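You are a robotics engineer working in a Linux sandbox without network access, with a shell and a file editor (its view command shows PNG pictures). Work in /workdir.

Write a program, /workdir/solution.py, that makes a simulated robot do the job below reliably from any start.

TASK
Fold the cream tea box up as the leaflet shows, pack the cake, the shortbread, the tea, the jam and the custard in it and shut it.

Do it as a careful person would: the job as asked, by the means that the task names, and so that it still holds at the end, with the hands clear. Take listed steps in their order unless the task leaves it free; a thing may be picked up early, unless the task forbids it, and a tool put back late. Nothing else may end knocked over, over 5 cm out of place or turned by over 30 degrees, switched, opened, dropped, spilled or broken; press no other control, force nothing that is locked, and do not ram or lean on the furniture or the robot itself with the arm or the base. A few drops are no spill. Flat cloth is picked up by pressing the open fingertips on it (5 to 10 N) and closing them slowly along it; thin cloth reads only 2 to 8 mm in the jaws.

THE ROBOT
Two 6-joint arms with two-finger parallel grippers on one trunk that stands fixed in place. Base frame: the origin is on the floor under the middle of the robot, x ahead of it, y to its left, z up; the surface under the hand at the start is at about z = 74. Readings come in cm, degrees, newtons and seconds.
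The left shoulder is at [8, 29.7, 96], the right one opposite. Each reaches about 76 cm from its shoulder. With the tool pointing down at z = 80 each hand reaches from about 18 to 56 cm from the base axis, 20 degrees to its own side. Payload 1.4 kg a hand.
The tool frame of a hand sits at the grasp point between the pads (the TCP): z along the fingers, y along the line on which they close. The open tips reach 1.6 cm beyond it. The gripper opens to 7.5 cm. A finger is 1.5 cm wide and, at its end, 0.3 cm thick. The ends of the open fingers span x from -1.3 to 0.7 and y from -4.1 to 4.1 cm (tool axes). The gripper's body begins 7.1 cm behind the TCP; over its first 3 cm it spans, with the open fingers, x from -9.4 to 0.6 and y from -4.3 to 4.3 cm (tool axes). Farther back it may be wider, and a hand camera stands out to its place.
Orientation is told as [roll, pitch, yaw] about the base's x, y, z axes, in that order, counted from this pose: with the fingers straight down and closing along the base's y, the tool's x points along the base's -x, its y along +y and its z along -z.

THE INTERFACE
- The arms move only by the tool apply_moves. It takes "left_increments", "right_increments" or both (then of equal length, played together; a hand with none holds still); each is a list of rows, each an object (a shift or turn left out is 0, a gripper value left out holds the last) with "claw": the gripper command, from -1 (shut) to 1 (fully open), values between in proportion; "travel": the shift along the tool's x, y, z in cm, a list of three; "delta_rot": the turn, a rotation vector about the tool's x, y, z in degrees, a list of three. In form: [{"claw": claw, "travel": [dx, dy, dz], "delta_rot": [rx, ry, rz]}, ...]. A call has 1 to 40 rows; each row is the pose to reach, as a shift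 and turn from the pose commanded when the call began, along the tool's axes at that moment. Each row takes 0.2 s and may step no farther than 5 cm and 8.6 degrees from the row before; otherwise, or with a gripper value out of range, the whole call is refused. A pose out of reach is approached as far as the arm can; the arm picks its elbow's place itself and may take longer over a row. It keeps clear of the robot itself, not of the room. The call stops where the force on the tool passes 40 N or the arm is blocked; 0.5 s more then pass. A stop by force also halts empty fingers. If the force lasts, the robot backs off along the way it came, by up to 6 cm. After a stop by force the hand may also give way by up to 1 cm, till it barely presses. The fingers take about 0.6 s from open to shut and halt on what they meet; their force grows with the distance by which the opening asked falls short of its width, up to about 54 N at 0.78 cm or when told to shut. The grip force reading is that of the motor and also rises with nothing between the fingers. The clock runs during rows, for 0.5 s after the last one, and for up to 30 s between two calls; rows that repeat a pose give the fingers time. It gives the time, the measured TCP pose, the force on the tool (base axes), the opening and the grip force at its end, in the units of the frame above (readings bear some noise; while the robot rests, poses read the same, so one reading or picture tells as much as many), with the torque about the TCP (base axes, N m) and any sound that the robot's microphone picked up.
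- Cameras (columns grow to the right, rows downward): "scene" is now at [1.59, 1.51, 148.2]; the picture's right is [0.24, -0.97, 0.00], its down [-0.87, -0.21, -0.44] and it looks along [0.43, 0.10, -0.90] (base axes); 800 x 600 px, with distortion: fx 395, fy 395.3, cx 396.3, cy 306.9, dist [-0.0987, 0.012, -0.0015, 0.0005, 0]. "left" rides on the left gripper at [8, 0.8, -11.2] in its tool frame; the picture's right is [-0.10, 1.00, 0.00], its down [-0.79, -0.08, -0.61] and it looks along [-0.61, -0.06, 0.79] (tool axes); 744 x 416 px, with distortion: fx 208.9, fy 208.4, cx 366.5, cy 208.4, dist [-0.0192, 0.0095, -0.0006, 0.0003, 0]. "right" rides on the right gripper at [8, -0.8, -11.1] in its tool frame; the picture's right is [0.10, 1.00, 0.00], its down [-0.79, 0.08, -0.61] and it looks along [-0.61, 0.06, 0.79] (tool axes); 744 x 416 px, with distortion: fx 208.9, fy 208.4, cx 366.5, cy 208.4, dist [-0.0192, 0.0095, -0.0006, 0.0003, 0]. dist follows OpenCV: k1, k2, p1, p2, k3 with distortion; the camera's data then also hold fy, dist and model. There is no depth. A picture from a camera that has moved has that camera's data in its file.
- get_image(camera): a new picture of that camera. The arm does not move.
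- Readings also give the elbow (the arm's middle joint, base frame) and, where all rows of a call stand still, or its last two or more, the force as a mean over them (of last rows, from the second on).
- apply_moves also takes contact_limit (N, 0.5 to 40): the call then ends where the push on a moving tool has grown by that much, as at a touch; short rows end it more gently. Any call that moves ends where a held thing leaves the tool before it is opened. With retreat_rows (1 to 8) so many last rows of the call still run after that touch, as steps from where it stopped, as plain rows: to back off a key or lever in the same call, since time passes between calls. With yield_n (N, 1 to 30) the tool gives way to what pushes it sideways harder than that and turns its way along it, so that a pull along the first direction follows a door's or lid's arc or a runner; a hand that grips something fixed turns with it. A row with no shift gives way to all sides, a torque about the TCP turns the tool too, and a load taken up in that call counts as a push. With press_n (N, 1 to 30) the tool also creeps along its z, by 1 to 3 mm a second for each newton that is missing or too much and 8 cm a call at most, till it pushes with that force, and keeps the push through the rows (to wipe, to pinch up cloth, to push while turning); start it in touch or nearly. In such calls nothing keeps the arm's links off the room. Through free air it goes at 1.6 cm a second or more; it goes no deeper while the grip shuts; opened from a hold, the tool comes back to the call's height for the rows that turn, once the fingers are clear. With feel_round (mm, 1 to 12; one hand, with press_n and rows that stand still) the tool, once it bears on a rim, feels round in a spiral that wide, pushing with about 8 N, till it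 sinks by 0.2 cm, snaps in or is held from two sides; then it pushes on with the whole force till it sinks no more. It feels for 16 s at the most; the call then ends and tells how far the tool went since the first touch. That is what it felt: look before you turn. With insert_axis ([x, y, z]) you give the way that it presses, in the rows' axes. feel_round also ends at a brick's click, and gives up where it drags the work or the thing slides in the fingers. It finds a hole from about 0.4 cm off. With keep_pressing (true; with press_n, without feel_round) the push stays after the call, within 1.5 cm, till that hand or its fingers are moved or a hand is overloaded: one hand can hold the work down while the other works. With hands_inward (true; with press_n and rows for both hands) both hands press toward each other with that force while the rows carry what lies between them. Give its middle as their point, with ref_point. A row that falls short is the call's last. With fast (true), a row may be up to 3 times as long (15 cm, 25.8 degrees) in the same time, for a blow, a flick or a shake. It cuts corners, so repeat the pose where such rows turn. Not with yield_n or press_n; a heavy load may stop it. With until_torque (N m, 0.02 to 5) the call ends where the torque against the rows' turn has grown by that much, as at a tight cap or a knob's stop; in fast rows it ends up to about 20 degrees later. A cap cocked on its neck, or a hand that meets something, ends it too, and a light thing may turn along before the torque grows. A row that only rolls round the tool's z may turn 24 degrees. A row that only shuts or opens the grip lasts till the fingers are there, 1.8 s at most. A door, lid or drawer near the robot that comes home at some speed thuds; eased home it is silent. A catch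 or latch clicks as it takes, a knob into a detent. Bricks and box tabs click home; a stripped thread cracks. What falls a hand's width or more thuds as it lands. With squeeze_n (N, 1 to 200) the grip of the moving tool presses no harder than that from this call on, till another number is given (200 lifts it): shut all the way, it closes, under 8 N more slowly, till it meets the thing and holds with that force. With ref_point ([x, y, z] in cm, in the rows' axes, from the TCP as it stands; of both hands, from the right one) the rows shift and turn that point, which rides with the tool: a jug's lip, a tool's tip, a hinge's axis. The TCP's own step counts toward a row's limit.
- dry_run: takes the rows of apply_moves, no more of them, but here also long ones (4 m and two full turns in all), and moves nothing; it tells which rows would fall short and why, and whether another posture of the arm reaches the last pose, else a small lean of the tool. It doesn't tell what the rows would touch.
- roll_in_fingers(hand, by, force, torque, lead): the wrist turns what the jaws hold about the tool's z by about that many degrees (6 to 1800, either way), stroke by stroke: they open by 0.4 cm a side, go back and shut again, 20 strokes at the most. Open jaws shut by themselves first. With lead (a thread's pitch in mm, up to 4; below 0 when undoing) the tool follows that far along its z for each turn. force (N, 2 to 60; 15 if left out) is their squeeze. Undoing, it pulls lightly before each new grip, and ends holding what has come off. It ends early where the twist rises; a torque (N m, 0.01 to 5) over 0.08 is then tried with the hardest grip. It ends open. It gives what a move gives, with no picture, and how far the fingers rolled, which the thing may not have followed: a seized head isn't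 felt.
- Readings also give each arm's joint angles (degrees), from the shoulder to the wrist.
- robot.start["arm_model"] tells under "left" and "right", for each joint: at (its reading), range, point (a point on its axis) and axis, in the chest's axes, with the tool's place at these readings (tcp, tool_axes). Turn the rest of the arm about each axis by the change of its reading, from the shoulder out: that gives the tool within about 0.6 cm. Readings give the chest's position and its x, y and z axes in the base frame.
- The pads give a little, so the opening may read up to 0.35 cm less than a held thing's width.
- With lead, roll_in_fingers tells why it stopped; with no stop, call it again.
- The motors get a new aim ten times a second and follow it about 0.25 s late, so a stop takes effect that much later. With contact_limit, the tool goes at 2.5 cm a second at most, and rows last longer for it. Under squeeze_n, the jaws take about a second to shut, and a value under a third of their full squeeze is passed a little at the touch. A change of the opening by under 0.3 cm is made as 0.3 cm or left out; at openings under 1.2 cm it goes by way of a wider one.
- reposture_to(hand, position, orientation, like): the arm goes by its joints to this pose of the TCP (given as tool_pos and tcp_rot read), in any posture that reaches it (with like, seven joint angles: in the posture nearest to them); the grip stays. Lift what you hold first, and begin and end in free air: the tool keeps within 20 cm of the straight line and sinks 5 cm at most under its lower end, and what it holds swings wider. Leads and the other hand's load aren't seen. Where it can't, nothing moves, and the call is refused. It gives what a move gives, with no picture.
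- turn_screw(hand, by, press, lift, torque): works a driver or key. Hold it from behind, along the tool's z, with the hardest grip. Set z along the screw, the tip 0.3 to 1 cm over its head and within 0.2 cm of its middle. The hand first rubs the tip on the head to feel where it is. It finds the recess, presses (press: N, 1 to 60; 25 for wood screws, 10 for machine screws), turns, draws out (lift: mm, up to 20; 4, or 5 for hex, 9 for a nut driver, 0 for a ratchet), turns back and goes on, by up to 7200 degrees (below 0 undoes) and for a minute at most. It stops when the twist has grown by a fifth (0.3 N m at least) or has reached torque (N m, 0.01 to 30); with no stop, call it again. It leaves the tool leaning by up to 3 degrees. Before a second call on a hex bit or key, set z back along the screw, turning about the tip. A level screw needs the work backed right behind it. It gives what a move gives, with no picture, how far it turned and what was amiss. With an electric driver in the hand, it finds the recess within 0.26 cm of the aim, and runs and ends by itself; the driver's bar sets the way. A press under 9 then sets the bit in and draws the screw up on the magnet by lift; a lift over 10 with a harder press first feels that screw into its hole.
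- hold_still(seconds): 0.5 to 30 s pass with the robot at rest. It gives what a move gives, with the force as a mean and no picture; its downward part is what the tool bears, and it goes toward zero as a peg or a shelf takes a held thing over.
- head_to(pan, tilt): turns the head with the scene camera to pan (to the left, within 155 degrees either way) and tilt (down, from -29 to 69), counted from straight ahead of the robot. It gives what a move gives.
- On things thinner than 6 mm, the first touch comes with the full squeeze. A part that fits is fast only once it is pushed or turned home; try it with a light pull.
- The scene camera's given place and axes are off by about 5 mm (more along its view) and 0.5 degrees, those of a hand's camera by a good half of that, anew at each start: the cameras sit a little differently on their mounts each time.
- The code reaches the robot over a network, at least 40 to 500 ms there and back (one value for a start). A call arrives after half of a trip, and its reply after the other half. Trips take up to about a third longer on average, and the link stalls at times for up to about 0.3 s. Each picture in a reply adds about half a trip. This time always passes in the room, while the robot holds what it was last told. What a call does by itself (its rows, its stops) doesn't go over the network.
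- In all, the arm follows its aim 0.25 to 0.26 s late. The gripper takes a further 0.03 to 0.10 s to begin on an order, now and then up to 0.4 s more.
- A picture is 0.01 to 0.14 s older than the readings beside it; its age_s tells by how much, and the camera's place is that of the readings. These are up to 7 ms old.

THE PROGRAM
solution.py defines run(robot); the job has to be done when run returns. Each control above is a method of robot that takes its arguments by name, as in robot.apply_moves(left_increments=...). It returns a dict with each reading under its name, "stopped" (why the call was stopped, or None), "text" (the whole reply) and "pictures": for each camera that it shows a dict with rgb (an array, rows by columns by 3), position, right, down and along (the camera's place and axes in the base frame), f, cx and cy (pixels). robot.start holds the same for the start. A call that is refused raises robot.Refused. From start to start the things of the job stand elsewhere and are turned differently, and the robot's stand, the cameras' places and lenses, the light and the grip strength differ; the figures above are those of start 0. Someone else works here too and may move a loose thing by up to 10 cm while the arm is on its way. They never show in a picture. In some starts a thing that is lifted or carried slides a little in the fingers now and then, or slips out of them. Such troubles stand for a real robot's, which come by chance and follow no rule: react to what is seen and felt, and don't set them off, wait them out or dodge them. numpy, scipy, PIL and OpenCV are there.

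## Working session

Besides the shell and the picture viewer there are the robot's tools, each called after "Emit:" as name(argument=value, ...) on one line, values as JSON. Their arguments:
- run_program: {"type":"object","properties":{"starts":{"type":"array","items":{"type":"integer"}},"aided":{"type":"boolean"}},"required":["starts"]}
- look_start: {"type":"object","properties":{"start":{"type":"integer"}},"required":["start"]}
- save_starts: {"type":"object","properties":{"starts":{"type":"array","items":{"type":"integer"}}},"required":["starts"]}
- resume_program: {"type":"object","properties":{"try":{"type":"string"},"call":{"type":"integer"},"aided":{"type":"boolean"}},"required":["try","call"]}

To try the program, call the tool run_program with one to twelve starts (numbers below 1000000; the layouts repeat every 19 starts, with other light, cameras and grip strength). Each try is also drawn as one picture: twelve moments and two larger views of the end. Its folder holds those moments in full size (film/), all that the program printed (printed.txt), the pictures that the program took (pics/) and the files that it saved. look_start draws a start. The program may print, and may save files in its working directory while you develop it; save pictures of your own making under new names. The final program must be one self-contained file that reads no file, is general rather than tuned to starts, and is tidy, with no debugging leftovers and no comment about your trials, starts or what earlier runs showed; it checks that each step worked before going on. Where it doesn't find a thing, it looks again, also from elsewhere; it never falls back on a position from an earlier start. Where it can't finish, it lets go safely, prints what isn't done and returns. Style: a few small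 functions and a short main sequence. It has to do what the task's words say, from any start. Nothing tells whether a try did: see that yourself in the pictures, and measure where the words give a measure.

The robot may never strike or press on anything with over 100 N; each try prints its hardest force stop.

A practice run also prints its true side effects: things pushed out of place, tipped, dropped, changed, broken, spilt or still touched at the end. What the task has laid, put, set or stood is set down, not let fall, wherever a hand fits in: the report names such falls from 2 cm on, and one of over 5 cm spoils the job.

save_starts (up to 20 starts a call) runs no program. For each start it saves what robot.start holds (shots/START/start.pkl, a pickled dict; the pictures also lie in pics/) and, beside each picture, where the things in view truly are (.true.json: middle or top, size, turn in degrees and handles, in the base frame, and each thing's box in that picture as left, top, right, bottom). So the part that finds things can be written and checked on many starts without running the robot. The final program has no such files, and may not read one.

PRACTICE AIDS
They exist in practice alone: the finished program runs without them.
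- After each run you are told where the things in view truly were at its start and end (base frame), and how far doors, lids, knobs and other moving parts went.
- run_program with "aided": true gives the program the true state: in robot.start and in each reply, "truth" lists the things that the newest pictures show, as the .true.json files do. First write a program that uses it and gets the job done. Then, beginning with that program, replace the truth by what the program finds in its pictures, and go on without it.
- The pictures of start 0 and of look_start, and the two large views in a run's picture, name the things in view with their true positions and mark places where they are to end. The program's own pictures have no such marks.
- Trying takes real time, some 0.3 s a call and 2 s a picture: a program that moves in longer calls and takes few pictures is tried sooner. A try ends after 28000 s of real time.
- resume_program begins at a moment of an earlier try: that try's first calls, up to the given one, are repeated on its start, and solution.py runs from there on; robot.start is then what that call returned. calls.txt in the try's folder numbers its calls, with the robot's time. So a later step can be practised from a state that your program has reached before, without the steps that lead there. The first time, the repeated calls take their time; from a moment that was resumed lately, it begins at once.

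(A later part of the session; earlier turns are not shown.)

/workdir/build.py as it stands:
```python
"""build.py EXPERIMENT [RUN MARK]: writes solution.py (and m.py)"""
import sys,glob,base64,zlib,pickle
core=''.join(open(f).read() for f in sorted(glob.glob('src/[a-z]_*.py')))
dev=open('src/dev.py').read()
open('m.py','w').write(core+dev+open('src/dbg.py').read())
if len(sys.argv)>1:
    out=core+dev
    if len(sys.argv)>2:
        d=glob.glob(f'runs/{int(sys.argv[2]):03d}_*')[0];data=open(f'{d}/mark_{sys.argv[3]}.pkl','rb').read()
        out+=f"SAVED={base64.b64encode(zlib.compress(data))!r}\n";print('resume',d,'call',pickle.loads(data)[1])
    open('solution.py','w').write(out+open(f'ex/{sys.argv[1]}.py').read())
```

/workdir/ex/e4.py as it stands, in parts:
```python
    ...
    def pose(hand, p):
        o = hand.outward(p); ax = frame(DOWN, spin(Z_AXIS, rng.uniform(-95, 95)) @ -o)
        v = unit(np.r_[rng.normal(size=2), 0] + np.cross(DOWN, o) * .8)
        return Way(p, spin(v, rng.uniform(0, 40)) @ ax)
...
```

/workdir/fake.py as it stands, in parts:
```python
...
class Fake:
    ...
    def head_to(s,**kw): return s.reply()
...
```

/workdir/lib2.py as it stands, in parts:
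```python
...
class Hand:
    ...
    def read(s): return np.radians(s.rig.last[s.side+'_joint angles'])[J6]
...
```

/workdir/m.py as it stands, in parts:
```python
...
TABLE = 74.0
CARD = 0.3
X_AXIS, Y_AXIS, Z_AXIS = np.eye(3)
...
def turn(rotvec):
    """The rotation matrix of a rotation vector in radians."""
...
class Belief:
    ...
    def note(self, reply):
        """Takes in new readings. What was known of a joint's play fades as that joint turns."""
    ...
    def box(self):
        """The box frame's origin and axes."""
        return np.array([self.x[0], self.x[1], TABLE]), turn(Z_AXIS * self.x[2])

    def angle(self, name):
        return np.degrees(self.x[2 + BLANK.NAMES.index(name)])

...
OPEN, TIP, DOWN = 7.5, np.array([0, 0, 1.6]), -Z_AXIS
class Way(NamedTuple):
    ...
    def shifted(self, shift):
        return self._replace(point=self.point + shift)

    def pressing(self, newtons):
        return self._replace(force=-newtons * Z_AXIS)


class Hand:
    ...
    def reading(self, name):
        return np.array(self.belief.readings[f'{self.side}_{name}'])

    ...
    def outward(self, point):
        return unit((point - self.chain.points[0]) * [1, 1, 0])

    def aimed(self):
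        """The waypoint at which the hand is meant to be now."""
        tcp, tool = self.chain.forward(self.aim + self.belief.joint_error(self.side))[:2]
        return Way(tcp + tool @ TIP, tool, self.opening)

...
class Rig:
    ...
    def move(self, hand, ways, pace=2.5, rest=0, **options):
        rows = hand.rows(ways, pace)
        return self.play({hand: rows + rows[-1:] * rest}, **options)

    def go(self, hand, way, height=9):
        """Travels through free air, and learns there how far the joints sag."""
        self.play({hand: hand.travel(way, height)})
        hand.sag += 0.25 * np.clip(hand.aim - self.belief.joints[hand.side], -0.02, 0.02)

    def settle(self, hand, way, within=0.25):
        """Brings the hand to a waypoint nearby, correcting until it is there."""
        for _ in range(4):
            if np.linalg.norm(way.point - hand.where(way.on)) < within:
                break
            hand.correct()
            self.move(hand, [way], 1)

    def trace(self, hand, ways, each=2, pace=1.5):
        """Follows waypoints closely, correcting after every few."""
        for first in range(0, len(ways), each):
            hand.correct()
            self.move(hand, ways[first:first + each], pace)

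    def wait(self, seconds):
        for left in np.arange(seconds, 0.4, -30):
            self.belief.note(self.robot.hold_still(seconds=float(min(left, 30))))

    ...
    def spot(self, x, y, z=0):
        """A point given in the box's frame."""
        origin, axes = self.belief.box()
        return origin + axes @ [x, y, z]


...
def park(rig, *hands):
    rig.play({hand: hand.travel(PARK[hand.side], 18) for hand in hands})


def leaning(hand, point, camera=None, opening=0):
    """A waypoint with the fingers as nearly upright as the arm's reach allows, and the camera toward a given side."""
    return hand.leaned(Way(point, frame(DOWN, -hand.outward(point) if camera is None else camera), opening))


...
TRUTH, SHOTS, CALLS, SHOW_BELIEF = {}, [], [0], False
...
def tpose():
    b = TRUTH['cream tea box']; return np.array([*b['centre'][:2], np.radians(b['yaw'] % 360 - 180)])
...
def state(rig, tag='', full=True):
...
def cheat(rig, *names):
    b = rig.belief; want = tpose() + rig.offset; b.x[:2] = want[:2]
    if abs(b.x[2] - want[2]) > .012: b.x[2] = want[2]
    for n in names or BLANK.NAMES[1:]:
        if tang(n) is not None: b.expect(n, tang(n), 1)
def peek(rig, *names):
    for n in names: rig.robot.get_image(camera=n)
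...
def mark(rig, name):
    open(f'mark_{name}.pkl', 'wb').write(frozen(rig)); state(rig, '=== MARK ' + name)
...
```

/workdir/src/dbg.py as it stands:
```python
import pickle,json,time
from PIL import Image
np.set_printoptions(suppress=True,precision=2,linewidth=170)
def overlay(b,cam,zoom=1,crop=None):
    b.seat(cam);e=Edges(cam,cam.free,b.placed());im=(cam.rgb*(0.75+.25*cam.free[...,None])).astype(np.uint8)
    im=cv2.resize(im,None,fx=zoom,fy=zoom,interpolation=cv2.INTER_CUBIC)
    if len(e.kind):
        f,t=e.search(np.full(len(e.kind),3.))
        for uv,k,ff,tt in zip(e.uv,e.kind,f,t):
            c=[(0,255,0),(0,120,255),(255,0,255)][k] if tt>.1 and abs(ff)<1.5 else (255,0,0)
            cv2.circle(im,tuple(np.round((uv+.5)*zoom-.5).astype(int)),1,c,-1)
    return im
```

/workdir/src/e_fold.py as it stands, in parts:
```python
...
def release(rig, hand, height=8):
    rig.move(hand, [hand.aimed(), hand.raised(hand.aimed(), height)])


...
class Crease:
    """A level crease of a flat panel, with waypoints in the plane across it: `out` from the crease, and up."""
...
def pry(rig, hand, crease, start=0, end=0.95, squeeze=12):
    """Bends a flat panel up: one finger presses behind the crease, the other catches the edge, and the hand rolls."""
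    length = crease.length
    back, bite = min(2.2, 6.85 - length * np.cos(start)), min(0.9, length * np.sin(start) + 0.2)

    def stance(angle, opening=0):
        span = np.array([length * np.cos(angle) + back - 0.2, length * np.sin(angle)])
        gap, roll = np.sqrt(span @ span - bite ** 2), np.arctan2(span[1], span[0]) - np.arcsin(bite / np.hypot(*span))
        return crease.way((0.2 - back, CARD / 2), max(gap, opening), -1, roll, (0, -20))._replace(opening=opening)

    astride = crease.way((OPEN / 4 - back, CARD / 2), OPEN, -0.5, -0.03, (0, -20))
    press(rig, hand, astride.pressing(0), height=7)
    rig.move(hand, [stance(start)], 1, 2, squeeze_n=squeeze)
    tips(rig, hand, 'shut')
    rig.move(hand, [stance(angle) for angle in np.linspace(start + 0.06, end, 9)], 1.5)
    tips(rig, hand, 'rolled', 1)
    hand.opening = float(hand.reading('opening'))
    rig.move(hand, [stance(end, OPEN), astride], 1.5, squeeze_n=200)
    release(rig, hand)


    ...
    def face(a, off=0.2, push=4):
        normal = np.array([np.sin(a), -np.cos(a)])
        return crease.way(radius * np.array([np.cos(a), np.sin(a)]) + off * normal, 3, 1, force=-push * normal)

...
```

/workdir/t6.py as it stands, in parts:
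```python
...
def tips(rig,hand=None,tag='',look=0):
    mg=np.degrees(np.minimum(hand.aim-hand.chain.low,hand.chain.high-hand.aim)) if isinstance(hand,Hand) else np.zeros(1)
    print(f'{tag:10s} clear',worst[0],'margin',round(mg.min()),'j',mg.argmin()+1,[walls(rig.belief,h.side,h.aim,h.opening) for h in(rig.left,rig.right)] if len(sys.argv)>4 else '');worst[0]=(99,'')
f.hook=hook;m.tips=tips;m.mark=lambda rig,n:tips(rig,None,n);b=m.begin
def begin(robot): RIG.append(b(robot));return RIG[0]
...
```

```bash
cd /workdir && python3 - <<'EOF'
s=open('src/e_fold.py').read()
old=s[s.index("    rig.move(hand, [stance(start)], 1, 2, squeeze_n=squeeze)"):s.index("    tips(rig, hand, 'rolled', 1)")]
new='''    shut = stance(start, 1)
    rig.move(hand, [shut._replace(opening=2 * abs(shut.on[1]) - 0.35)], 1, 2, squeeze_n=200)
    tips(rig, hand, 'shut')
    hand.opening = 0
    rig.move(hand, [stance(angle) for angle in np.linspace(start + 0.03, end, 10)], 1.5, squeeze_n=squeeze)
'''
s=s.replace(old,new)
open('src/e_fold.py','w').write(s)
open('src/f_pack.py','w').write('''

# ---------------------------------------------------------------- packing and shutting

class Treat(NamedTuple):
    size: tuple
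    round: bool
    berth: tuple


TREATS = {'cake': Treat((7.0, 4.0, 2.4), False, (3.9, -3.2)), 'shortbread': Treat((6.6, 3.6, 2.0), False, (-4.2, -3.2)),
          'tea': Treat((5.0, 4.2, 1.8), False, (-5.4, 2.6)), 'jam': Treat((3.8, 3.8, 2.0), True, (-0.2, 2.6)),
          'custard': Treat((4.6, 4.6, 2.4), True, (4.8, 2.6))}
GRASP_HEIGHT = 0.5


def grasp_way(hand, treat, pose):
    """The waypoint at which the open fingers straddle a treat's narrow side."""
    point = np.r_[pose[:2], TABLE + GRASP_HEIGHT]
    camera = -hand.outward(point)
    if not treat.round:
        length = turn(Z_AXIS * pose[2])[:, 0]
        camera = length * np.sign(length @ camera)
    return leaning(hand, point, camera, OPEN)


def pick(rig, hand, treat, pose):
    way = grasp_way(hand, treat, pose)
    above = way.shifted(3.5 * Z_AXIS)
    rig.go(hand, above, 9)
    rig.settle(hand, above)
    rig.trace(hand, [way.shifted(1.5 * Z_AXIS), way], 1)
    hand.opening = 0
    rig.move(hand, [way._replace(opening=0)], rest=8, squeeze_n=3.5)
    tips(rig, hand, 'gripped')
    release(rig, hand, 8)


def put(rig, hand, treat, way):
    above = way.shifted(6.5 * Z_AXIS)
    rig.go(hand, above, 8)
    rig.settle(hand, above)
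    rig.trace(hand, [way.shifted(3 * Z_AXIS), way.shifted(Z_AXIS), way], 1)
    tips(rig, hand, 'down')
    hand.opening = float(hand.reading('opening'))
    way = way._replace(opening=hand.opening + 0.9)
    rig.move(hand, [way], rest=3)
    rig.move(hand, [way.shifted(3 * Z_AXIS), way.shifted(8 * Z_AXIS)], 1.5)


def lid_point(back, lid, reach, off=0):
    """In the back crease's plane: the point so far along the lid, and so far off its outer face."""
    back, slope = np.radians(back), np.radians(back + lid)
    return (5.31 * np.array([np.cos(back), np.sin(back)]) + reach * np.array([np.cos(slope), np.sin(slope)])
            + (off + CARD / 2) * np.array([np.sin(slope), -np.cos(slope)]))


def lift_lid(rig, hand):
    """Takes the flap and creases the back wall with it, so that the lid stays clear of the table."""
    crease = Crease(rig, 'back', (0, 0), -X_AXIS)
    lean = np.radians(rig.belief.angle('flap') - 90)

    def way(back, gap, depth=2.6):
        slope = np.radians(back) + lean
        return crease.way(lid_point(back, 0, 15.3, -CARD / 2) + depth * np.array([-np.sin(slope), np.cos(slope)]), gap, 0, slope)

    rig.go(hand, way(0, 4, 6), 8)
    rig.settle(hand, way(0, 4, 6))
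    rig.trace(hand, [way(0, 4)])
    rig.move(hand, [way(0, 0)], rest=4, squeeze_n=8)
    tips(rig, hand, 'flap')
    rig.move(hand, [way(back, 0) for back in range(6, 37, 6)])
    tips(rig, hand, 'lifted', 1)
    rig.move(hand, [way(back, 0) for back in (28, 22, 16)] + [way(16, 3), way(16, 3, 7)], squeeze_n=200)
    tips(rig, hand, 'let go', 1)


def shut_lid(rig, hand, holder):
    crease = Crease(rig, 'back', (0, 0), -X_AXIS)

    def way(back, lid, off=0.3, newtons=0):
        roll = np.interp(back + lid, (40, 100, 150), (-0.9, -0.6, 0))
        return crease.way(lid_point(back, lid, 12, off), 0, 0, roll, (0, -newtons))

    behind = crease.way((24, 1.2), 0, 0, -0.9)
    rig.go(hand, behind, 12)
    rig.move(hand, [crease.way((18.5, 1.2), 0, 0, -0.9)])
    tips(rig, hand, 'under')
    for group in ([way(15, 0, 3), way(25, 8, 2.5), way(33, 17, 1.2)], [way(42, 26), way(50, 36), way(58, 45)]):
        rig.move(hand, group)
        tips(rig, hand, 'up', 1)
    release(rig, holder, 9)
    park(rig, holder)
    tips(rig, hand, 'alone', 1)
    for group in ([way(66, 52), way(73, 58)], [way(78, 63)], [way(82, 68)], [way(85, 73)], [way(88, 78)], [way(90, 84)], [way(90, 90)], [way(90, 90, 0, 10)]):
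        rig.trace(hand, group)
        tips(rig, hand, 'over', 1)
    release(rig, hand, 14)
    tips(rig, hand, 'off', 1)
''')
EOF
cat > ex/e13.py <<'EOF'
def run(robot):
    rig = begin(robot); L, R = rig.left, rig.right
    release(rig, L, 9); park(rig, R); rig.belief.note(rig.robot.head_to(pan=14., tilt=64.))
    for name, treat in TREATS.items():
        t = TRUTH[name]; pose = np.r_[t['centre'][:2] + rig.offset[:2], np.radians(t['yaw'])]; print(name, t.get('size'), pose)
        pick(rig, L, treat, pose)
        put(rig, L, treat, leaning(L, rig.spot(*treat.berth, CARD + GRASP_HEIGHT), -rig.belief.box()[1][:, 0]))
    park(rig, L); peek(rig, 'scene')
    for name in TREATS: print(name, (np.array(TRUTH[name]['centre']) - [*tpose()[:2], TABLE]) @ rig.belief.box()[1], TRUTH[name]['yaw'], TRUTH[name].get('tilt'))
    mark(rig, 'packed')
EOF
python3 build.py; python3 t6.py e13 49 wings w | sed 's/np.float64//g; s/[()]//g' | head -20; python3 build.py e13 49 wings
```

```text
cake [7.0, 4.0, 2.4] [24.88 32.47  0.7 ]
gripped    clear -0.4, 'left-table' margin 30 j 3 [20.3, 'left.cam-front', 26.6, 'right.f1-flap']
down       clear 4.3, 'left.r1-beam' margin 24 j 4 [0.7, 'left.f1-left side', 26.6, 'right.f1-flap']
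shortbread [6.6, 3.6, 2.0] [31.28 15.07 -2.2 ]
gripped    clear 99, '' margin 38 j 6 [4.5, 'left.r2-front', 26.6, 'right.f1-flap']
down       clear 99, '' margin 37 j 4 [1.9, 'left.f2-right back ear', 26.6, 'right.f1-flap']
tea [5.0, 4.2, 1.8] [48.48 36.47 -1.43]
gripped    clear 99, '' margin 31 j 6 [19.3, 'left.cam-front', 26.6, 'right.f1-flap']
down       clear 99, '' margin 46 j 4 [2.2, 'left.r1-inner', 26.6, 'right.f1-flap']
jam [3.8, 3.8, 2.0] [53.88 17.97 -2.11]
gripped    clear 99, '' margin 26 j 4 [7.5, 'left.body-front', 26.6, 'right.f1-flap']
down       clear 99, '' margin 39 j 4 [2.2, 'left.r1-inner', 26.6, 'right.f1-flap']
custard [4.6, 4.6, 2.4] [44.18 20.07  2.41]
gripped    clear 99, '' margin 43 j 4 [6.9, 'left.r2-front', 26.6, 'right.f1-flap']
down       clear 99, '' margin 28 j 4 [-0.1, 'left.f1-left side', 26.6, 'right.f1-flap']
cake [-14.16  32.29   1.2 ] 40.0 0
shortbread [-7.62 14.94  1.  ] -126.0 0
tea [ 9.41 36.48  0.9 ] -82.0 0
jam [14.96 18.02  1.  ] -121.0 0
custard [ 5.24 20.04  1.2 ] 138.0 0
resume runs/049_start9 call 375
```

```bash
cd /workdir && sed -i 's/(3.9, -3.2)/(3.6, -3.3)/; s/(-4.2, -3.2)/(-4.3, -3.3)/; s/(-5.4, 2.6)/(-5.6, 2.7)/; s/(-0.2, 2.6)/(-0.5, 2.7)/; s/(4.8, 2.6)/(4.3, 2.7)/' src/f_pack.py && python3 build.py e13 49 wings
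```

```text
resume runs/049_start9 call 375
```

Emit:
resume_program(try="049_start9", call=375, aided=true)

```text
start 9: the program ran to its end; ended at 942 s after 90 calls; force stops 0; side effects: none; picture: runs/052_start9/film.png
truly, at the start (base frame, cm): cream tea box middle [39.3, -10.7, 74.1], turned 177.0 degrees; cake middle [24.3, 31.7, 75.2], turned 40.0 degrees; cream tea box inside top [39.3, -10.8, 74.3], turned 177.0 degrees; shortbread middle [30.7, 14.3, 75.0], turned -126.0 degrees; tea middle [47.9, 35.7, 74.9], turned -82.0 degrees; jam middle [53.3, 17.2, 75.0], turned -121.0 degrees; custard middle [43.6, 19.3, 75.2], turned 138.0 degrees; cream tea box right front ear middle [27.6, 0.7, 74.1], turned to -0.0 degrees (shut 90.0, open 0.0); cream tea box right side middle [27.0, -10.0, 74.1], turned to 0.0 degrees (shut 90.0, open 0.0); cream tea box front wall middle [39.9, 0.1, 74.1], turned to -0.0 degrees (shut 90.0, open 0.0); cream tea box wall top middle [40.1, 3.1, 74.1], turned to -0.0 degrees (shut 90.0, open 0.0); cream tea box right back ear middle [26.4, -20.7, 74.1], turned to 0.0 degrees (shut 90.0, open 0.0); cream tea box inner wall middle [40.2, 6.1, 74.1], turned to -0.0 degrees (shut 90.0, open 0.0); cream tea box back wall middle [38.7, -21.5, 74.1], turned to -0.0 degrees (shut 90.0, open 0.0); cream tea box left front ear middle [52.2, -0.6, 74.1], turned to -0.0 degrees (shut 90.0, open 0.0); cream tea box left side middle [51.6, -11.4, 74.1], turned to 0.0 degrees (shut 90.0, open 0.0)
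truly, at the end (base frame, cm): cream tea box middle [38.2, -0.7, 74.1], turned 180.0 degrees; cake middle [41.3, -3.9, 75.5], turned -2.0 degrees; cream tea box inside top [38.2, -0.9, 74.3], turned 180.0 degrees; shortbread middle [33.7, -3.9, 75.3], turned 178.0 degrees; tea middle [38.5, 37.9, 74.9], turned -81.0 degrees; jam middle [37.5, 2.1, 75.3], turned -106.0 degrees; custard middle [42.4, 1.9, 75.5], turned 153.0 degrees; cream tea box lid flap middle [38.2, -29.0, 76.3], turned to 103.4 degrees (shut 90.0, open 0.0); cream tea box right lid wing middle [28.6, -22.2, 76.2], turned to 78.4 degrees (shut 90.0, open 0.0); cream tea box lid middle [38.2, -21.9, 74.1], turned to -0.0 degrees (shut 90.0, open 0.0); cream tea box wall top middle [38.2, 7.1, 79.5], turned to 90.1 degrees (shut 90.0, open 0.0); cream tea box left lid wing middle [47.9, -22.2, 76.1], turned to 75.9 degrees (shut 90.0, open 0.0)
truly, parts that move: cream tea box right front ear turns from 90 (shut) to 0 (open) degrees: -0 at the start, -0 to -0 on the way, -0 at the end; cream tea box right side turns from 90 (shut) to 0 (open) degrees: 0 at the start, 0 to 89.3 on the way, 89.2 at the end; cream tea box front wall turns from 90 (shut) to 0 (open) degrees: -0 at the start, -0 to 89.5 on the way, 89.5 at the end; cream tea box wall top turns from 90 (shut) to 0 (open) degrees: -0 at the start, -0 to 90.2 on the way, 90.1 at the end; cream tea box right back ear turns from 90 (shut) to 0 (open) degrees: 0 at the start, 0 to 94.3 on the way, 94.3 at the end; cream tea box inner wall turns from 90 (shut) to 0 (open) degrees: -0 at the start, -0 to 89.1 on the way, 89.1 at the end; cream tea box back wall turns from 90 (shut) to 0 (open) degrees: -0 at the start, -0 to -0 on the way,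 0 at the end; cream tea box left front ear turns from 90 (shut) to 0 (open) degrees: -0 at the start, -0 to -0 on the way, -0 at the end
cake [7.0, 4.0, 2.4] [24.9 32.5  0.7]
gripped l aim [-14.2  32.3   0.5] tips [-15.4  33.8   0.3] [-12.8  30.8   0.3] F [-1.2  0.5  3.1] w 3.98 3.5  | 385 [38.2 -0.7  0. ] err [ 0.6  0.8 -0.5] front:90 top:90 inner:89 flap:103 LS:89 LFE:90? LBE:93 LW:76? RS:89 RFE:90? RBE:94 RW:78
down l aim [ 3.6 -3.3  0.8] tips [ 3.6 -1.3  0.7] [ 3.6 -5.3  0.8] F [-0.7 -0.2  1.4] w 3.96 3.4  | 394
shortbread [6.6, 3.6, 2.0] [31.3 15.1 -2.2]
gripped l aim [-7.6 14.9  0.5] tips [-8.8 15.9  0.4] [-5.9 13.9  0.4] F [0.8 0.  2.6] w 3.56 5.7  | 403
down l aim [-4.3 -3.3  0.8] tips [-4.2 -1.6  0.9] [-4.3 -5.2  0.9] F [-0.2 -0.8  1.7] w 3.56 4.9  | 410
tea [5.0, 4.2, 1.8] [48.5 36.5 -1.4]
gripped l aim [ 9.4 36.5  0.5] tips [ 9.4 36.4  0.3] F [-2.7 -1.4  1.7] w 0.0 17.4  | 419
down l aim [-5.6  2.7  0.8] tips [-5.7  2.8  0.8] F [-2.4  1.4  1.4] w 0.0 17.7  | 427
jam [3.8, 3.8, 2.0] [53.9 18.  -2.1]
gripped l aim [15.  18.   0.5] tips [15.3 19.8 -0. ] [14.4 16.2 -0. ] F [-9.5  3.2  0.4] w 3.68 4.7  | 437
down l aim [-0.5  2.7  0.8] tips [-0.5  4.5  0.9] [-0.4  0.9  0.9] F [0.5 0.2 1.2] w 3.68 4.9  | 445
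custard [4.6, 4.6, 2.4] [44.2 20.1  2.4]
gripped l aim [ 5.2 20.   0.5] tips [ 5.8 22.2  0.3] [ 4.7 17.9  0.3] F [-0.6  0.6  3.5] w 4.44 3.9  | 454
down l aim [4.3 2.7 0.8] tips [4.6 4.9 0.9] [4.6 0.4 0.9] F [-0.6  0.3  1.2] w 4.44 3.4  | 461
cake [ 3.1 -3.2  1.5] -2.0 0
shortbread [-4.5 -3.2  1.3] 178.0 0
tea [-0.  38.6  0.9] -81.0 0
jam [-0.7  2.8  1.3] -106.0 0
custard [4.2 2.6 1.5] 153.0 0
=== MARK packed | 465 [38.2 -0.7  0. ] err [ 0.6  0.8 -0.5] front:90? top:90 inner:89? flap:103 LS:89? LFE:90? LBE:93? LW:76 RS:89? RFE:90? RBE:94? RW:78
```

```bash
cd /workdir && cat >> src/f_pack.py <<'EOF'


def hold_front(rig, hand):
    """Takes the front wall between the fingers."""
    crease = Crease(rig, 'front', (-1, 0), -X_AXIS)
    rig.go(hand, crease.way((-0.35, 7), 3.4, 0), 8)
    rig.settle(hand, crease.way((-0.35, 7), 3.4, 0))
    rig.trace(hand, [crease.way((-0.35, 3.2), 3.4, 0)])
    rig.move(hand, [crease.way((-0.35, 3.2), 0, 0)], rest=4, squeeze_n=20)
    rig.move(hand, [crease.way((-0.35, 3.2), 0, 0).pressing(8)])
EOF
python3 - <<'EOF'
s=open('/workdir/src/f_pack.py').read()
s=s.replace("""    release(rig, holder, 9)
""","""    rig.move(holder, [holder.aimed(), holder.aimed()._replace(opening=3.4)], rest=2)
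    release(rig, holder, 9)
""")
open('/workdir/src/f_pack.py','w').write(s)
EOF
cat > ex/e14.py <<'EOF'
def run(robot):
    rig = begin(robot); L, R = rig.left, rig.right
    hold_front(rig, L); tips(rig, L, 'hold')
    lift_lid(rig, R)
    mark(rig, 'lifted')
    shut_lid(rig, R, L)
    park(rig, R); rig.wait(20); peek(rig, 'scene')
    mark(rig, 'shut')
EOF
python3 build.py; sed -i 's/m.tips=tips;/m.tips=tips;m.peek=lambda *a:0;/' t6.py; python3 t6.py e14 52 packed | sed 's/np.float64//g; s/[()]//g' | head -20; python3 build.py e14 52 packed
```

```text
hold       clear 99, '' margin 41 j 4 
flap       clear 99, '' margin 44 j 4 
lifted     clear 3.8, 'L.j5-R.j5' margin 2 j 4 
let go     clear 5.5, 'L.j5-R.j5' margin 16 j 4 
lifted     clear 99, '' margin 0 j 1 
under      clear 10.7, 'L.j5-R.j5' margin 35 j 4 
up         clear 99, '' margin 32 j 4 
up         clear 9.3, 'L.j5-R.r1' margin 35 j 4 
alone      clear 9.2, 'L.j5-R.body' margin 35 j 4 
over       clear 99, '' margin 23 j 4 
over       clear 99, '' margin 16 j 4 
over       clear 99, '' margin 9 j 4 
over       clear 99, '' margin 10 j 4 
over       clear 99, '' margin 11 j 4 
over       clear 99, '' margin 13 j 4 
over       clear 99, '' margin 15 j 4 
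over       clear 99, '' margin 16 j 4 
off        clear 99, '' margin 7 j 4 
shut       clear 99, '' margin 0 j 1 
robot s 80.60000000000022 cpu 1.246070384979248
resume runs/052_start9 call 465
```

Emit:
resume_program(try="052_start9", call=465, aided=true)

```text
start 9: the program ran to its end; ended at 1027 s after 47 calls; force stops 0; side effects: none; picture: runs/053_start9/film.png
truly, at the start (base frame, cm): cream tea box middle [39.3, -10.7, 74.1], turned 177.0 degrees; cake middle [24.3, 31.7, 75.2], turned 40.0 degrees; cream tea box inside top [39.3, -10.8, 74.3], turned 177.0 degrees; shortbread middle [30.7, 14.3, 75.0], turned -126.0 degrees; tea middle [47.9, 35.7, 74.9], turned -82.0 degrees; jam middle [53.3, 17.2, 75.0], turned -121.0 degrees; custard middle [43.6, 19.3, 75.2], turned 138.0 degrees; cream tea box right front ear middle [27.6, 0.7, 74.1], turned to -0.0 degrees (shut 90.0, open 0.0); cream tea box right side middle [27.0, -10.0, 74.1], turned to 0.0 degrees (shut 90.0, open 0.0); cream tea box front wall middle [39.9, 0.1, 74.1], turned to -0.0 degrees (shut 90.0, open 0.0); cream tea box wall top middle [40.1, 3.1, 74.1], turned to -0.0 degrees (shut 90.0, open 0.0); cream tea box right back ear middle [26.4, -20.7, 74.1], turned to 0.0 degrees (shut 90.0, open 0.0); cream tea box inner wall middle [40.2, 6.1, 74.1], turned to -0.0 degrees (shut 90.0, open 0.0); cream tea box back wall middle [38.7, -21.5, 74.1], turned to -0.0 degrees (shut 90.0, open 0.0); cream tea box left front ear middle [52.2, -0.6, 74.1], turned to -0.0 degrees (shut 90.0, open 0.0); cream tea box left side middle [51.6, -11.4, 74.1], turned to 0.0 degrees (shut 90.0, open 0.0)
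truly, at the end (base frame, cm): cream tea box middle [38.1, -0.9, 74.1], turned 179.0 degrees; cake middle [41.1, -4.1, 75.5], turned -3.0 degrees; cream tea box inside top [38.1, -1.1, 74.3], turned 179.0 degrees; shortbread middle [33.6, -4.0, 75.3], turned 177.0 degrees; tea middle [38.5, 37.9, 74.9], turned -81.0 degrees; jam middle [37.4, 2.0, 75.3], turned -107.0 degrees; custard middle [42.3, 1.7, 75.5], turned 152.0 degrees; cream tea box lid flap middle [37.7, -29.0, 77.4], turned to 103.7 degrees (shut 90.0, open 0.0); cream tea box right lid wing middle [28.2, -22.1, 76.9], turned to 78.3 degrees (shut 90.0, open 0.0); cream tea box lid middle [37.8, -22.0, 74.9], turned to -0.9 degrees (shut 90.0, open 0.0); cream tea box wall top middle [38.2, 7.0, 79.5], turned to 89.2 degrees (shut 90.0, open 0.0); cream tea box left lid wing middle [47.5, -22.3, 76.9], turned to 75.9 degrees (shut 90.0, open 0.0)
truly, parts that move: cream tea box right front ear turns from 90 (shut) to 0 (open) degrees: -0 at the start, -0 to 89.6 on the way, 89.6 at the end; cream tea box right side turns from 90 (shut) to 0 (open) degrees: 0 at the start, 0 to 89.3 on the way, 89.2 at the end; cream tea box front wall turns from 90 (shut) to 0 (open) degrees: -0 at the start, -0 to 89.8 on the way, 89.5 at the end; cream tea box wall top turns from 90 (shut) to 0 (open) degrees: -0 at the start, -0 to 90.5 on the way, 89.2 at the end; cream tea box right back ear turns from 90 (shut) to 0 (open) degrees: 0 at the start, 0 to 94.3 on the way, 94.3 at the end; cream tea box inner wall turns from 90 (shut) to 0 (open) degrees: -0 at the start, -0 to 90 on the way, 90 at the end; cream tea box back wall turns from 90 (shut) to 0 (open) degrees: -0 at the start, -0 to 3.8 on the way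, 3.8 at the end; cream tea box left front ear turns from 90 (shut) to 0 (open) degrees: -0 at the start, -0 to 89.6 on the way, 89.6 at the end
hold l aim [-1.   7.8  3.3] tips [-0.9  8.1  3.1] [-0.9  7.2  3.1] F [ 2.9 -0.7 10.2] w 0.92 21.9  | 472 [38.1 -0.7 -1. ] err [0.7 0.8 0.5] front:90 top:90 inner:90 flap:103? LS:89 LFE:90? LBE:93 LW:76? RS:89 RFE:90? RBE:94 RW:78?
flap r aim [ -0.  -28.2   2.7] tips [  0.1 -28.3   2.8] F [-1.5 -0.2  2. ] w 0.25 11.1  | 477
lifted r aim [ -0.  -22.8  14. ] tips [ -0.1 -23.   14.1] F [ 2.7 -0.6 -3.2] w 0.37 11.3  | 479 TILT 1 z 74.3 lid:13 flap:98
let go r aim [ -0.  -24.5  11.9] tips [  0.6 -23.1  11.5] [  0.6 -25.7  13. ] F [ 0.3 -0.8 -2.5] w 3.01 0.0  | 481 [38.1 -1.  -1. ] err [0.7 1.1 0.5] lid:-2 flap:103
=== MARK lifted | 481 [38.1 -1.  -1. ] err [0.7 1.1 0.5] front:90 top:90 inner:90 lid:-2 flap:103 LS:89 LFE:90 LBE:93? LW:76 RS:89 RFE:90? RBE:94? RW:78?
under r aim [  0.  -26.6   1.4] tips [ -0.1 -27.5   1.1] F [ 2.2 -6.1 -1.7] w 0.0 39.6  | 483 flap:141
up r aim [ -0.  -21.4  11.4] tips [  0.2 -21.3  11.5] F [ 2.8 -2.3 -1.3] w 0.0 38.8  | 485 flap:104
up r aim [-0.  -8.7 16.4] tips [ 0.1 -8.2 17. ] F [-5.5 -0.2 -0.3] w 0.0 39.0  | 487 back:4
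alone r aim [-0.  -8.7 16.4] tips [ 0.2 -8.3 16.8] F [-4.2 -0.3 -0.2] w 0.0 39.3  | 491
over r aim [-0.  -2.2 14.6] tips [ 0.1 -2.  14.6] F [-6.4 -3.6 -1.3] w 0.0 39.0  | 493
over r aim [-0.  -0.2 13.2] tips [ 0.1 -0.  13.3] F [-6.4 -4.  -1.4] w 0.0 39.7  | 495
over r aim [-0.   1.3 11.8] tips [-0.1  1.3 11.9] F [-7.2 -5.9 -1. ] w 0.0 39.3  | 497
over r aim [-0.   2.3 10.4] tips [ 0.   2.1 10.6] F [-5.2 -5.1 -0.3] w 0.0 39.1  | 499
over r aim [-0.   3.2  8.8] tips [0.1 3.  8.6] F [-6.2 -6.6 -1.3] w 0.0 39.6  | 501
over r aim [-0.   3.7  7.2] tips [0.  3.8 7.2] F [-6.3 -6.8  0. ] w 0.0 37.9  | 503
over r aim [-0.   3.8  5.9] tips [0.1 3.9 6.2] F [0.5 0.1 1.2] w 0.0 39.0  | 505
over r aim [-0.   3.8  5.6] tips [-1.2  2.8  2.1] F [1.7 0.1 2.9] w 0.0 39.0  | 507
off r aim [-2.1  1.7 14. ] tips [-2.2  1.5 13.5] F [ 2.2  2.2 -1.5] w 0.0 39.5  | 509
=== MARK shut | 512 [38.1 -0.9 -1. ] err [0.7 1.  0.5] front:90? top:89 inner:90? back:4? flap:104 LS:89? LFE:90? LBE:93? LW:76 RS:89? RFE:90 RBE:94? RW:78
```

```bash
cd /workdir && python3 - <<'EOF'
s=open('/workdir/src/f_pack.py').read()
s=s.replace("slope = np.radians(back) + lean","slope = min(np.radians(back) + lean, 0.62)")
s=s.replace("range(6, 37, 6)","range(8, 65, 8)").replace("(28, 22, 16)] + [way(16, 3), way(16, 3, 7)]","(55, 45, 35, 25, 18)] + [way(18, 3), way(18, 3, 7)]")
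s=s.replace("""    behind = crease.way((24, 1.2), 0, 0, -0.9)
    rig.go(hand, behind, 12)
    rig.move(hand, [crease.way((18.5, 1.2), 0, 0, -0.9)])""","""    behind = crease.way((23.5, 1.2), 0, 0, -0.9)
    rig.move(hand, [crease.way((22, 14), 0, 0, 0)])
    rig.go(hand, behind, 12)
    rig.move(hand, [crease.way((18.5, 1.2), 0, 0, -0.9)])""")
open('/workdir/src/f_pack.py','w').write(s)
EOF
python3 build.py; python3 t6.py e14 52 packed | sed 's/np.float64//g; s/[()]//g' | head -6; python3 build.py e14 52 packed
```

```text
hold       clear 99, '' margin 41 j 4 
flap       clear 99, '' margin 44 j 4 
lifted     clear 4.9, 'L.j4-R.j5' margin 3 j 4 
let go     clear 4.1, 'L.j4-R.j5' margin 13 j 4 
lifted     clear 99, '' margin 0 j 1 
under      clear 12.9, 'L.j5-R.j5' margin 35 j 4 
resume runs/052_start9 call 465
```

Emit:
resume_program(try="052_start9", call=465, aided=true)

```text
start 9: the program ran to its end; ended at 1028 s after 48 calls; force stops 0; side effects: none; picture: runs/054_start9/film.png
truly, at the start (base frame, cm): cream tea box middle [39.3, -10.7, 74.1], turned 177.0 degrees; cake middle [24.3, 31.7, 75.2], turned 40.0 degrees; cream tea box inside top [39.3, -10.8, 74.3], turned 177.0 degrees; shortbread middle [30.7, 14.3, 75.0], turned -126.0 degrees; tea middle [47.9, 35.7, 74.9], turned -82.0 degrees; jam middle [53.3, 17.2, 75.0], turned -121.0 degrees; custard middle [43.6, 19.3, 75.2], turned 138.0 degrees; cream tea box right front ear middle [27.6, 0.7, 74.1], turned to -0.0 degrees (shut 90.0, open 0.0); cream tea box right side middle [27.0, -10.0, 74.1], turned to 0.0 degrees (shut 90.0, open 0.0); cream tea box front wall middle [39.9, 0.1, 74.1], turned to -0.0 degrees (shut 90.0, open 0.0); cream tea box wall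 top middle [40.1, 3.1, 74.1], turned to -0.0 degrees (shut 90.0, open 0.0); cream tea box right back ear middle [26.4, -20.7, 74.1], turned to 0.0 degrees (shut 90.0, open 0.0); cream tea box inner wall middle [40.2, 6.1, 74.1], turned to -0.0 degrees (shut 90.0, open 0.0); cream tea box back wall middle [38.7, -21.5, 74.1], turned to -0.0 degrees (shut 90.0, open 0.0); cream tea box left front ear middle [52.2, -0.6, 74.1], turned to -0.0 degrees (shut 90.0, open 0.0); cream tea box left side middle [51.6, -11.4, 74.1], turned to 0.0 degrees (shut 90.0, open 0.0)
truly, at the end (base frame, cm): cream tea box middle [37.4, 13.5, 74.1], turned -175.0 degrees; cake middle [41.0, 9.1, 75.5], turned 2.0 degrees; cream tea box inside top [37.5, 13.3, 74.3], turned -175.0 degrees; shortbread middle [33.4, 8.4, 75.3], turned -177.0 degrees; tea middle [38.5, 37.9, 74.9], turned -81.0 degrees; jam middle [36.4, 15.5, 75.3], turned -100.0 degrees; custard middle [41.4, 15.6, 75.5], turned 158.0 degrees; cream tea box wall top middle [36.7, 21.3, 79.5], turned to 89.1 degrees (shut 90.0, open 0.0); cream tea box front wall middle [36.7, 21.7, 76.8], turned to 89.5 degrees (shut 90.0, open 0.0); cream tea box inner wall middle [36.7, 20.9, 76.9], turned to 90.2 degrees (shut 90.0, open 0.0); cream tea box right side middle [27.8, 12.6, 76.8], turned to 89.2 degrees (shut 90.0, open 0.0); cream tea box left side middle [47.1, 14.4, 76.8], turned to 89.2 degrees (shut 90.0, open 0.0)
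truly, parts that move: cream tea box right front ear turns from 90 (shut) to 0 (open) degrees: -0 at the start, -0 to 89.6 on the way, 89.6 at the end; cream tea box right side turns from 90 (shut) to 0 (open) degrees: 0 at the start, 0 to 89.2 on the way, 89.2 at the end; cream tea box front wall turns from 90 (shut) to 0 (open) degrees: -0 at the start, -0 to 89.5 on the way, 89.5 at the end; cream tea box wall top turns from 90 (shut) to 0 (open) degrees: -0 at the start, -0 to 90.3 on the way, 89.1 at the end; cream tea box right back ear turns from 90 (shut) to 0 (open) degrees: 0 at the start, 0 to 94.3 on the way, 94.2 at the end; cream tea box inner wall turns from 90 (shut) to 0 (open) degrees: -0 at the start, -0 to 90.2 on the way, 90.2 at the end; cream tea box back wall turns from 90 (shut) to 0 (open) degrees: -0 at the start, -0 to 90.6 on the way, 76.5 at the end; cream tea box left front ear turns from 90 (shut) to 0 (open) degrees: -0 at the start, -0 to -0 on the way, -0 at the end
  3.3] tips [-0.7  8.1  3.3] [-0.7  7.1  3.3] F [1.  1.9 8.9] w 0.92 21.1  | 472 [38.1 -0.8 -1. ] err [0.7 0.9 0.5] front:90 top:90 inner:90 flap:103? LS:89 LFE:90? LBE:93 LW:76? RS:89 RFE:90? RBE:94 RW:78?
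flap r aim [ -0.  -28.2   2.7] tips [  0.1 -28.2   2.9] F [ 0.1 -0.2  3.3] w 0.25 11.1  | 477
lifted r aim [ -0.  -15.7  20.8] tips [ -0.  -16.4  21. ] F [ 1.2 -1.5 -2.7] w 0.44 11.3  | 479 [37.9 -0.9 -2. ] err [0.9 1.  1.5] TILT 1 z 74.3 lid:12 flap:55
let go r aim [ -0.  -24.1  12.5] tips [  0.6 -22.7  11.9] [  0.6 -25.2  13.4] F [ 1.3 -0.5 -1.7] w 2.99 0.0  | 481 [38.  -1.1 -1. ] err [0.8 1.2 0.5] lid:-0 flap:102
=== MARK lifted | 481 [38.  -1.1 -1. ] err [0.8 1.2 0.5] front:90 top:90 inner:90 flap:102 LS:89 LFE:90? LBE:93? LW:76 RS:89 RFE:90? RBE:94? RW:78
under r aim [  0.  -26.6   1.4] tips [  0.1 -26.6   1.4] F [ 2.7 -3.1 -2.2] w 0.0 39.2  | 484
up r aim [ -0.  -21.4  11.4] tips [  0.6 -21.4  11.4] F [ 3.2 -3.3 -1.6] w 0.0 39.2  | 486 lid:6
up r aim [-0.  -8.7 16.4] tips [ 0.2 -8.5 16.9] F [-5.2 -2.  -1.4] w 0.0 39.2  | 488 lid:9
alone r aim [-0.  -8.7 16.4] tips [ 0.2 -8.6 16.7] F [-5.  -2.4 -0.1] w 0.0 39.3  | 492 [38.1 -0.8 -1. ] err [0.7 0.9 0.5] back:84
over r aim [-0.  -2.2 14.6] tips [ 0.1 -2.2 14.6] F [-5.2 -4.2 -0.9] w 0.0 39.4  | 494 [38.1  3.7 -1. ] err [ 0.7 -3.6  0.5] back:91
over r aim [-0.  -0.2 13.2] tips [ 0.1 -0.4 13.4] F [-7.4 -6.5 -1.1] w 0.0 39.0  | 496 [38.1  5.7 -1. ] err [ 0.7 -5.6  0.5]
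over r aim [-0.   1.3 11.8] tips [ 0.1  1.6 12.1] F [-6.4 -6.5  0. ] w 0.0 39.1  | 498 [38.2  7.3 -1. ] err [ 0.6 -7.2  0.5] lid:15
over r aim [-0.   2.3 10.4] tips [ 0.2  2.  11.8] F [-6.3 -7.8  4.7] w 0.0 39.0  | 500 lid:18
over r aim [-0.   3.2  8.8] tips [-0.1  3.1  8.4] F [ 1.7 -1.2  4.2] w 0.0 39.2  | 502 [38.2  9.3  0. ] err [ 0.6 -9.2 -0.5] lid:24
over r aim [-0.   3.7  7.2] tips [-0.1  3.6  6.9] F [-3.6 -6.4  3. ] w 0.0 39.3  | 504 [38.2 10.5  1. ] err [  0.6 -10.4  -1.5]
over r aim [-0.   3.8  5.9] tips [0.  3.8 6.1] F [-0.3 -1.5  3.5] w 0.0 39.2  | 506 [38.2 11.1  1. ] err [  0.6 -11.   -1.5]
over r aim [-0.   3.8  5.6] tips [-0.5  3.4  2.6] F [ 2.4 -1.   3.4] w 0.0 40.0  | 508 [37.8 12.8  3. ] err [  1.  -12.7  -3.5] lid:22
off r aim [-2.1  1.7 14. ] tips [-1.7  2.3 12.7] F [6.  4.5 1.7] w 0.0 39.6  | 510 [37.4 13.5  5. ] err [  1.4 -13.4  -5.5] back:76 lid:14
=== MARK shut | 513 [37.4 13.5  5. ] err [  1.4 -13.4  -5.5] front:90 top:89 inner:90 back:76? lid:14? flap:101? LS:89 LFE:90? LBE:94? LW:76? RS:89 RFE:90 RBE:94? RW:78?
```

```bash
cd /workdir && ls runs | tail -3
```

```text
052_start9
053_start9
054_start9
```

View /workdir/runs/054_start9/film.png

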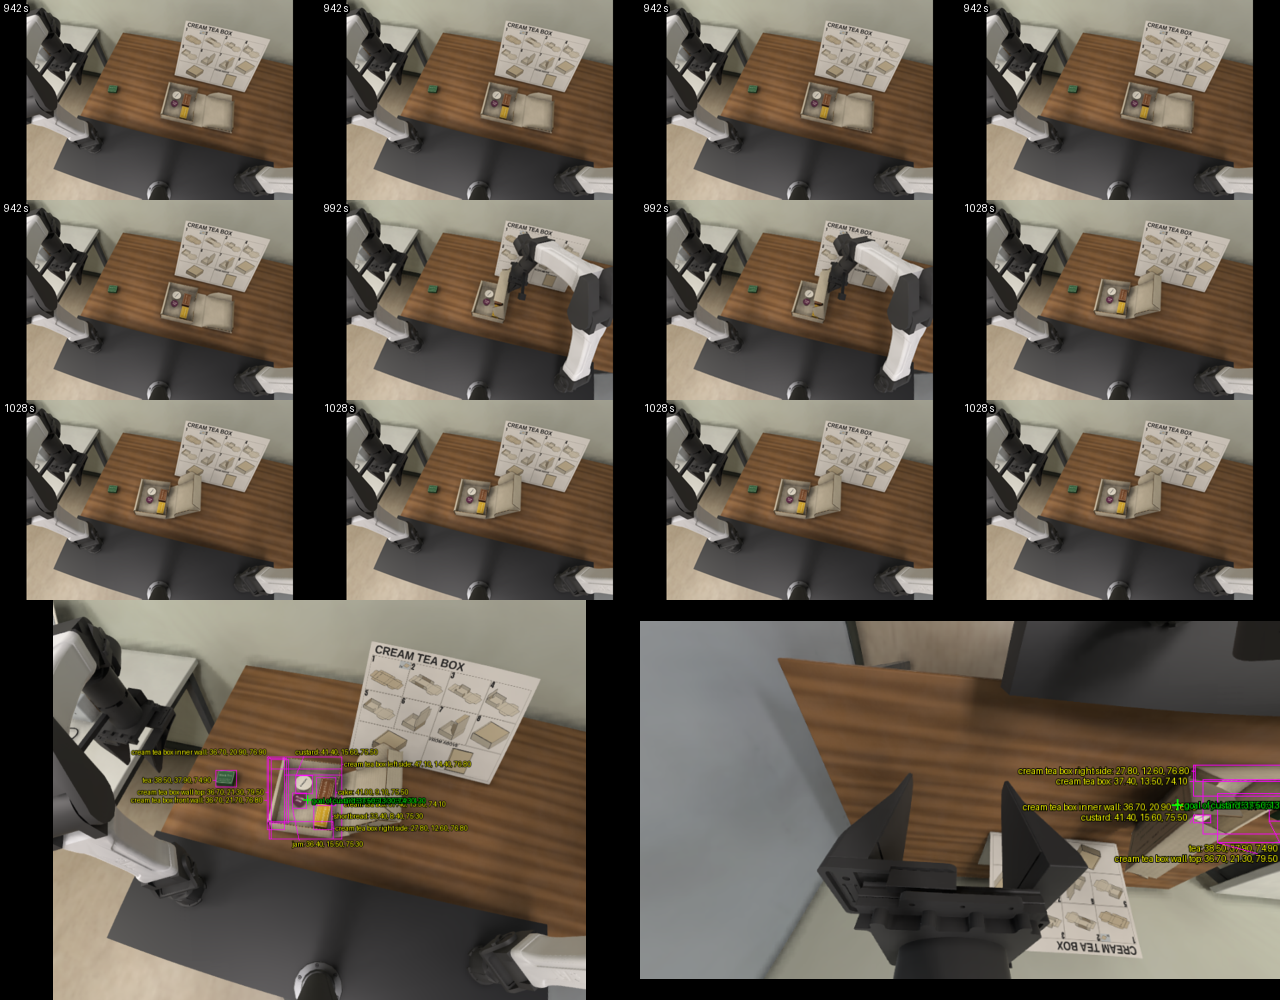

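```bash
cd /workdir && python3 - <<'EOF'
s=open('/workdir/src/f_pack.py').read()
old=s[s.index("def shut_lid"):s.index("def hold_front")]
new='''def back_up(rig, hand):
    """Stands the shut fingers in front of the box, so that it can't slide away."""
    crease = Crease(rig, 'front', (0, 0), -X_AXIS)
    rig.go(hand, crease.way((2.5, 3.5), 0, 0, -0.7), 9)
    rig.settle(hand, crease.way((0.6, 3.5), 0, 0, -0.7))


def shut_lid(rig, hand):
    crease = Crease(rig, 'back', (0, 0), -X_AXIS)

    def way(back, lid, off=0.3, newtons=0):
        roll = np.interp(back + lid, (40, 100, 170), (-0.9, -0.7, -0.3))
        return crease.way(lid_point(back, lid, 12, off), 0, 0, roll, (0, -newtons))

    behind = crease.way((23.5, 1.2), 0, 0, -0.9)
    rig.move(hand, [crease.way((22, 14), 0, 0, 0)])
    rig.go(hand, behind, 12)
    rig.move(hand, [crease.way((18.5, 1.2), 0, 0, -0.9)])
    tips(rig, hand, 'under', 1)
    for group in ([way(15, 0, 3), way(30, 3, 2.5), way(45, 5, 1.2)], [way(60, 8), way(75, 11), way(88, 15)]):
        rig.move(hand, group)
        tips(rig, hand, 'up', 1)
    for group in ([way(89, 30), way(89, 45)], [way(89, 56)], [way(89, 64)], [way(89, 71)], [way(89, 77)], [way(90, 83)], [way(90, 90)], [way(90, 90, 0, 10)]):
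        rig.trace(hand, group)
        tips(rig, hand, 'over', 1)
    release(rig, hand, 14)
    tips(rig, hand, 'off', 1)


'''
s=s.replace(old,new)
open('/workdir/src/f_pack.py','w').write(s)
EOF
cat > ex/e14.py <<'EOF'
def run(robot):
    rig = begin(robot); L, R = rig.left, rig.right
    rig.move(L, [L.aimed(), L.aimed()._replace(opening=3.4)], rest=2)
    release(rig, L, 9); peek(rig, 'left'); cheat(rig); state(rig)
    back_up(rig, L); tips(rig, L, 'stop')
    mark(rig, 'backed')
    shut_lid(rig, R)
    rig.move(L, [L.aimed().shifted(3 * Y_AXIS)])
    park(rig, R, L); peek(rig, 'scene'); state(rig); rig.wait(20); peek(rig, 'scene')
    mark(rig, 'shut')
EOF
python3 build.py; python3 t6.py e14 54 lifted | sed 's/np.float64//g; s/[()]//g' | head -20; python3 build.py e14 54 lifted
```

```text
stop       clear 8.2, 'L.j5-R.j5' margin 50 j 5 
backed     clear 99, '' margin 0 j 1 
under      clear 99, '' margin 34 j 4 
up         clear 99, '' margin 31 j 4 
up         clear 16.4, 'L.body-R.f1' margin 40 j 4 
over       clear 10.5, 'L.body-R.f1' margin 40 j 4 
over       clear 8.7, 'L.r2-R.f1' margin 39 j 4 
over       clear 7.6, 'L.r2-R.f1' margin 38 j 4 
over       clear 6.9, 'L.r2-R.f1' margin 38 j 4 
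over       clear 6.3, 'L.f2-R.f1' margin 38 j 4 
over       clear 5.2, 'L.body-R.r1' margin 38 j 4 
over       clear 5.0, 'L.body-R.body' margin 41 j 4 
over       clear 4.9, 'L.body-R.r1' margin 41 j 4 
off        clear 4.9, 'L.body-R.r1' margin 25 j 4 
shut       clear 8.1, 'L.body-R.f1' margin 0 j 1 
robot s 58.100000000000016 cpu 1.0214910507202148
resume runs/054_start9 call 481
```

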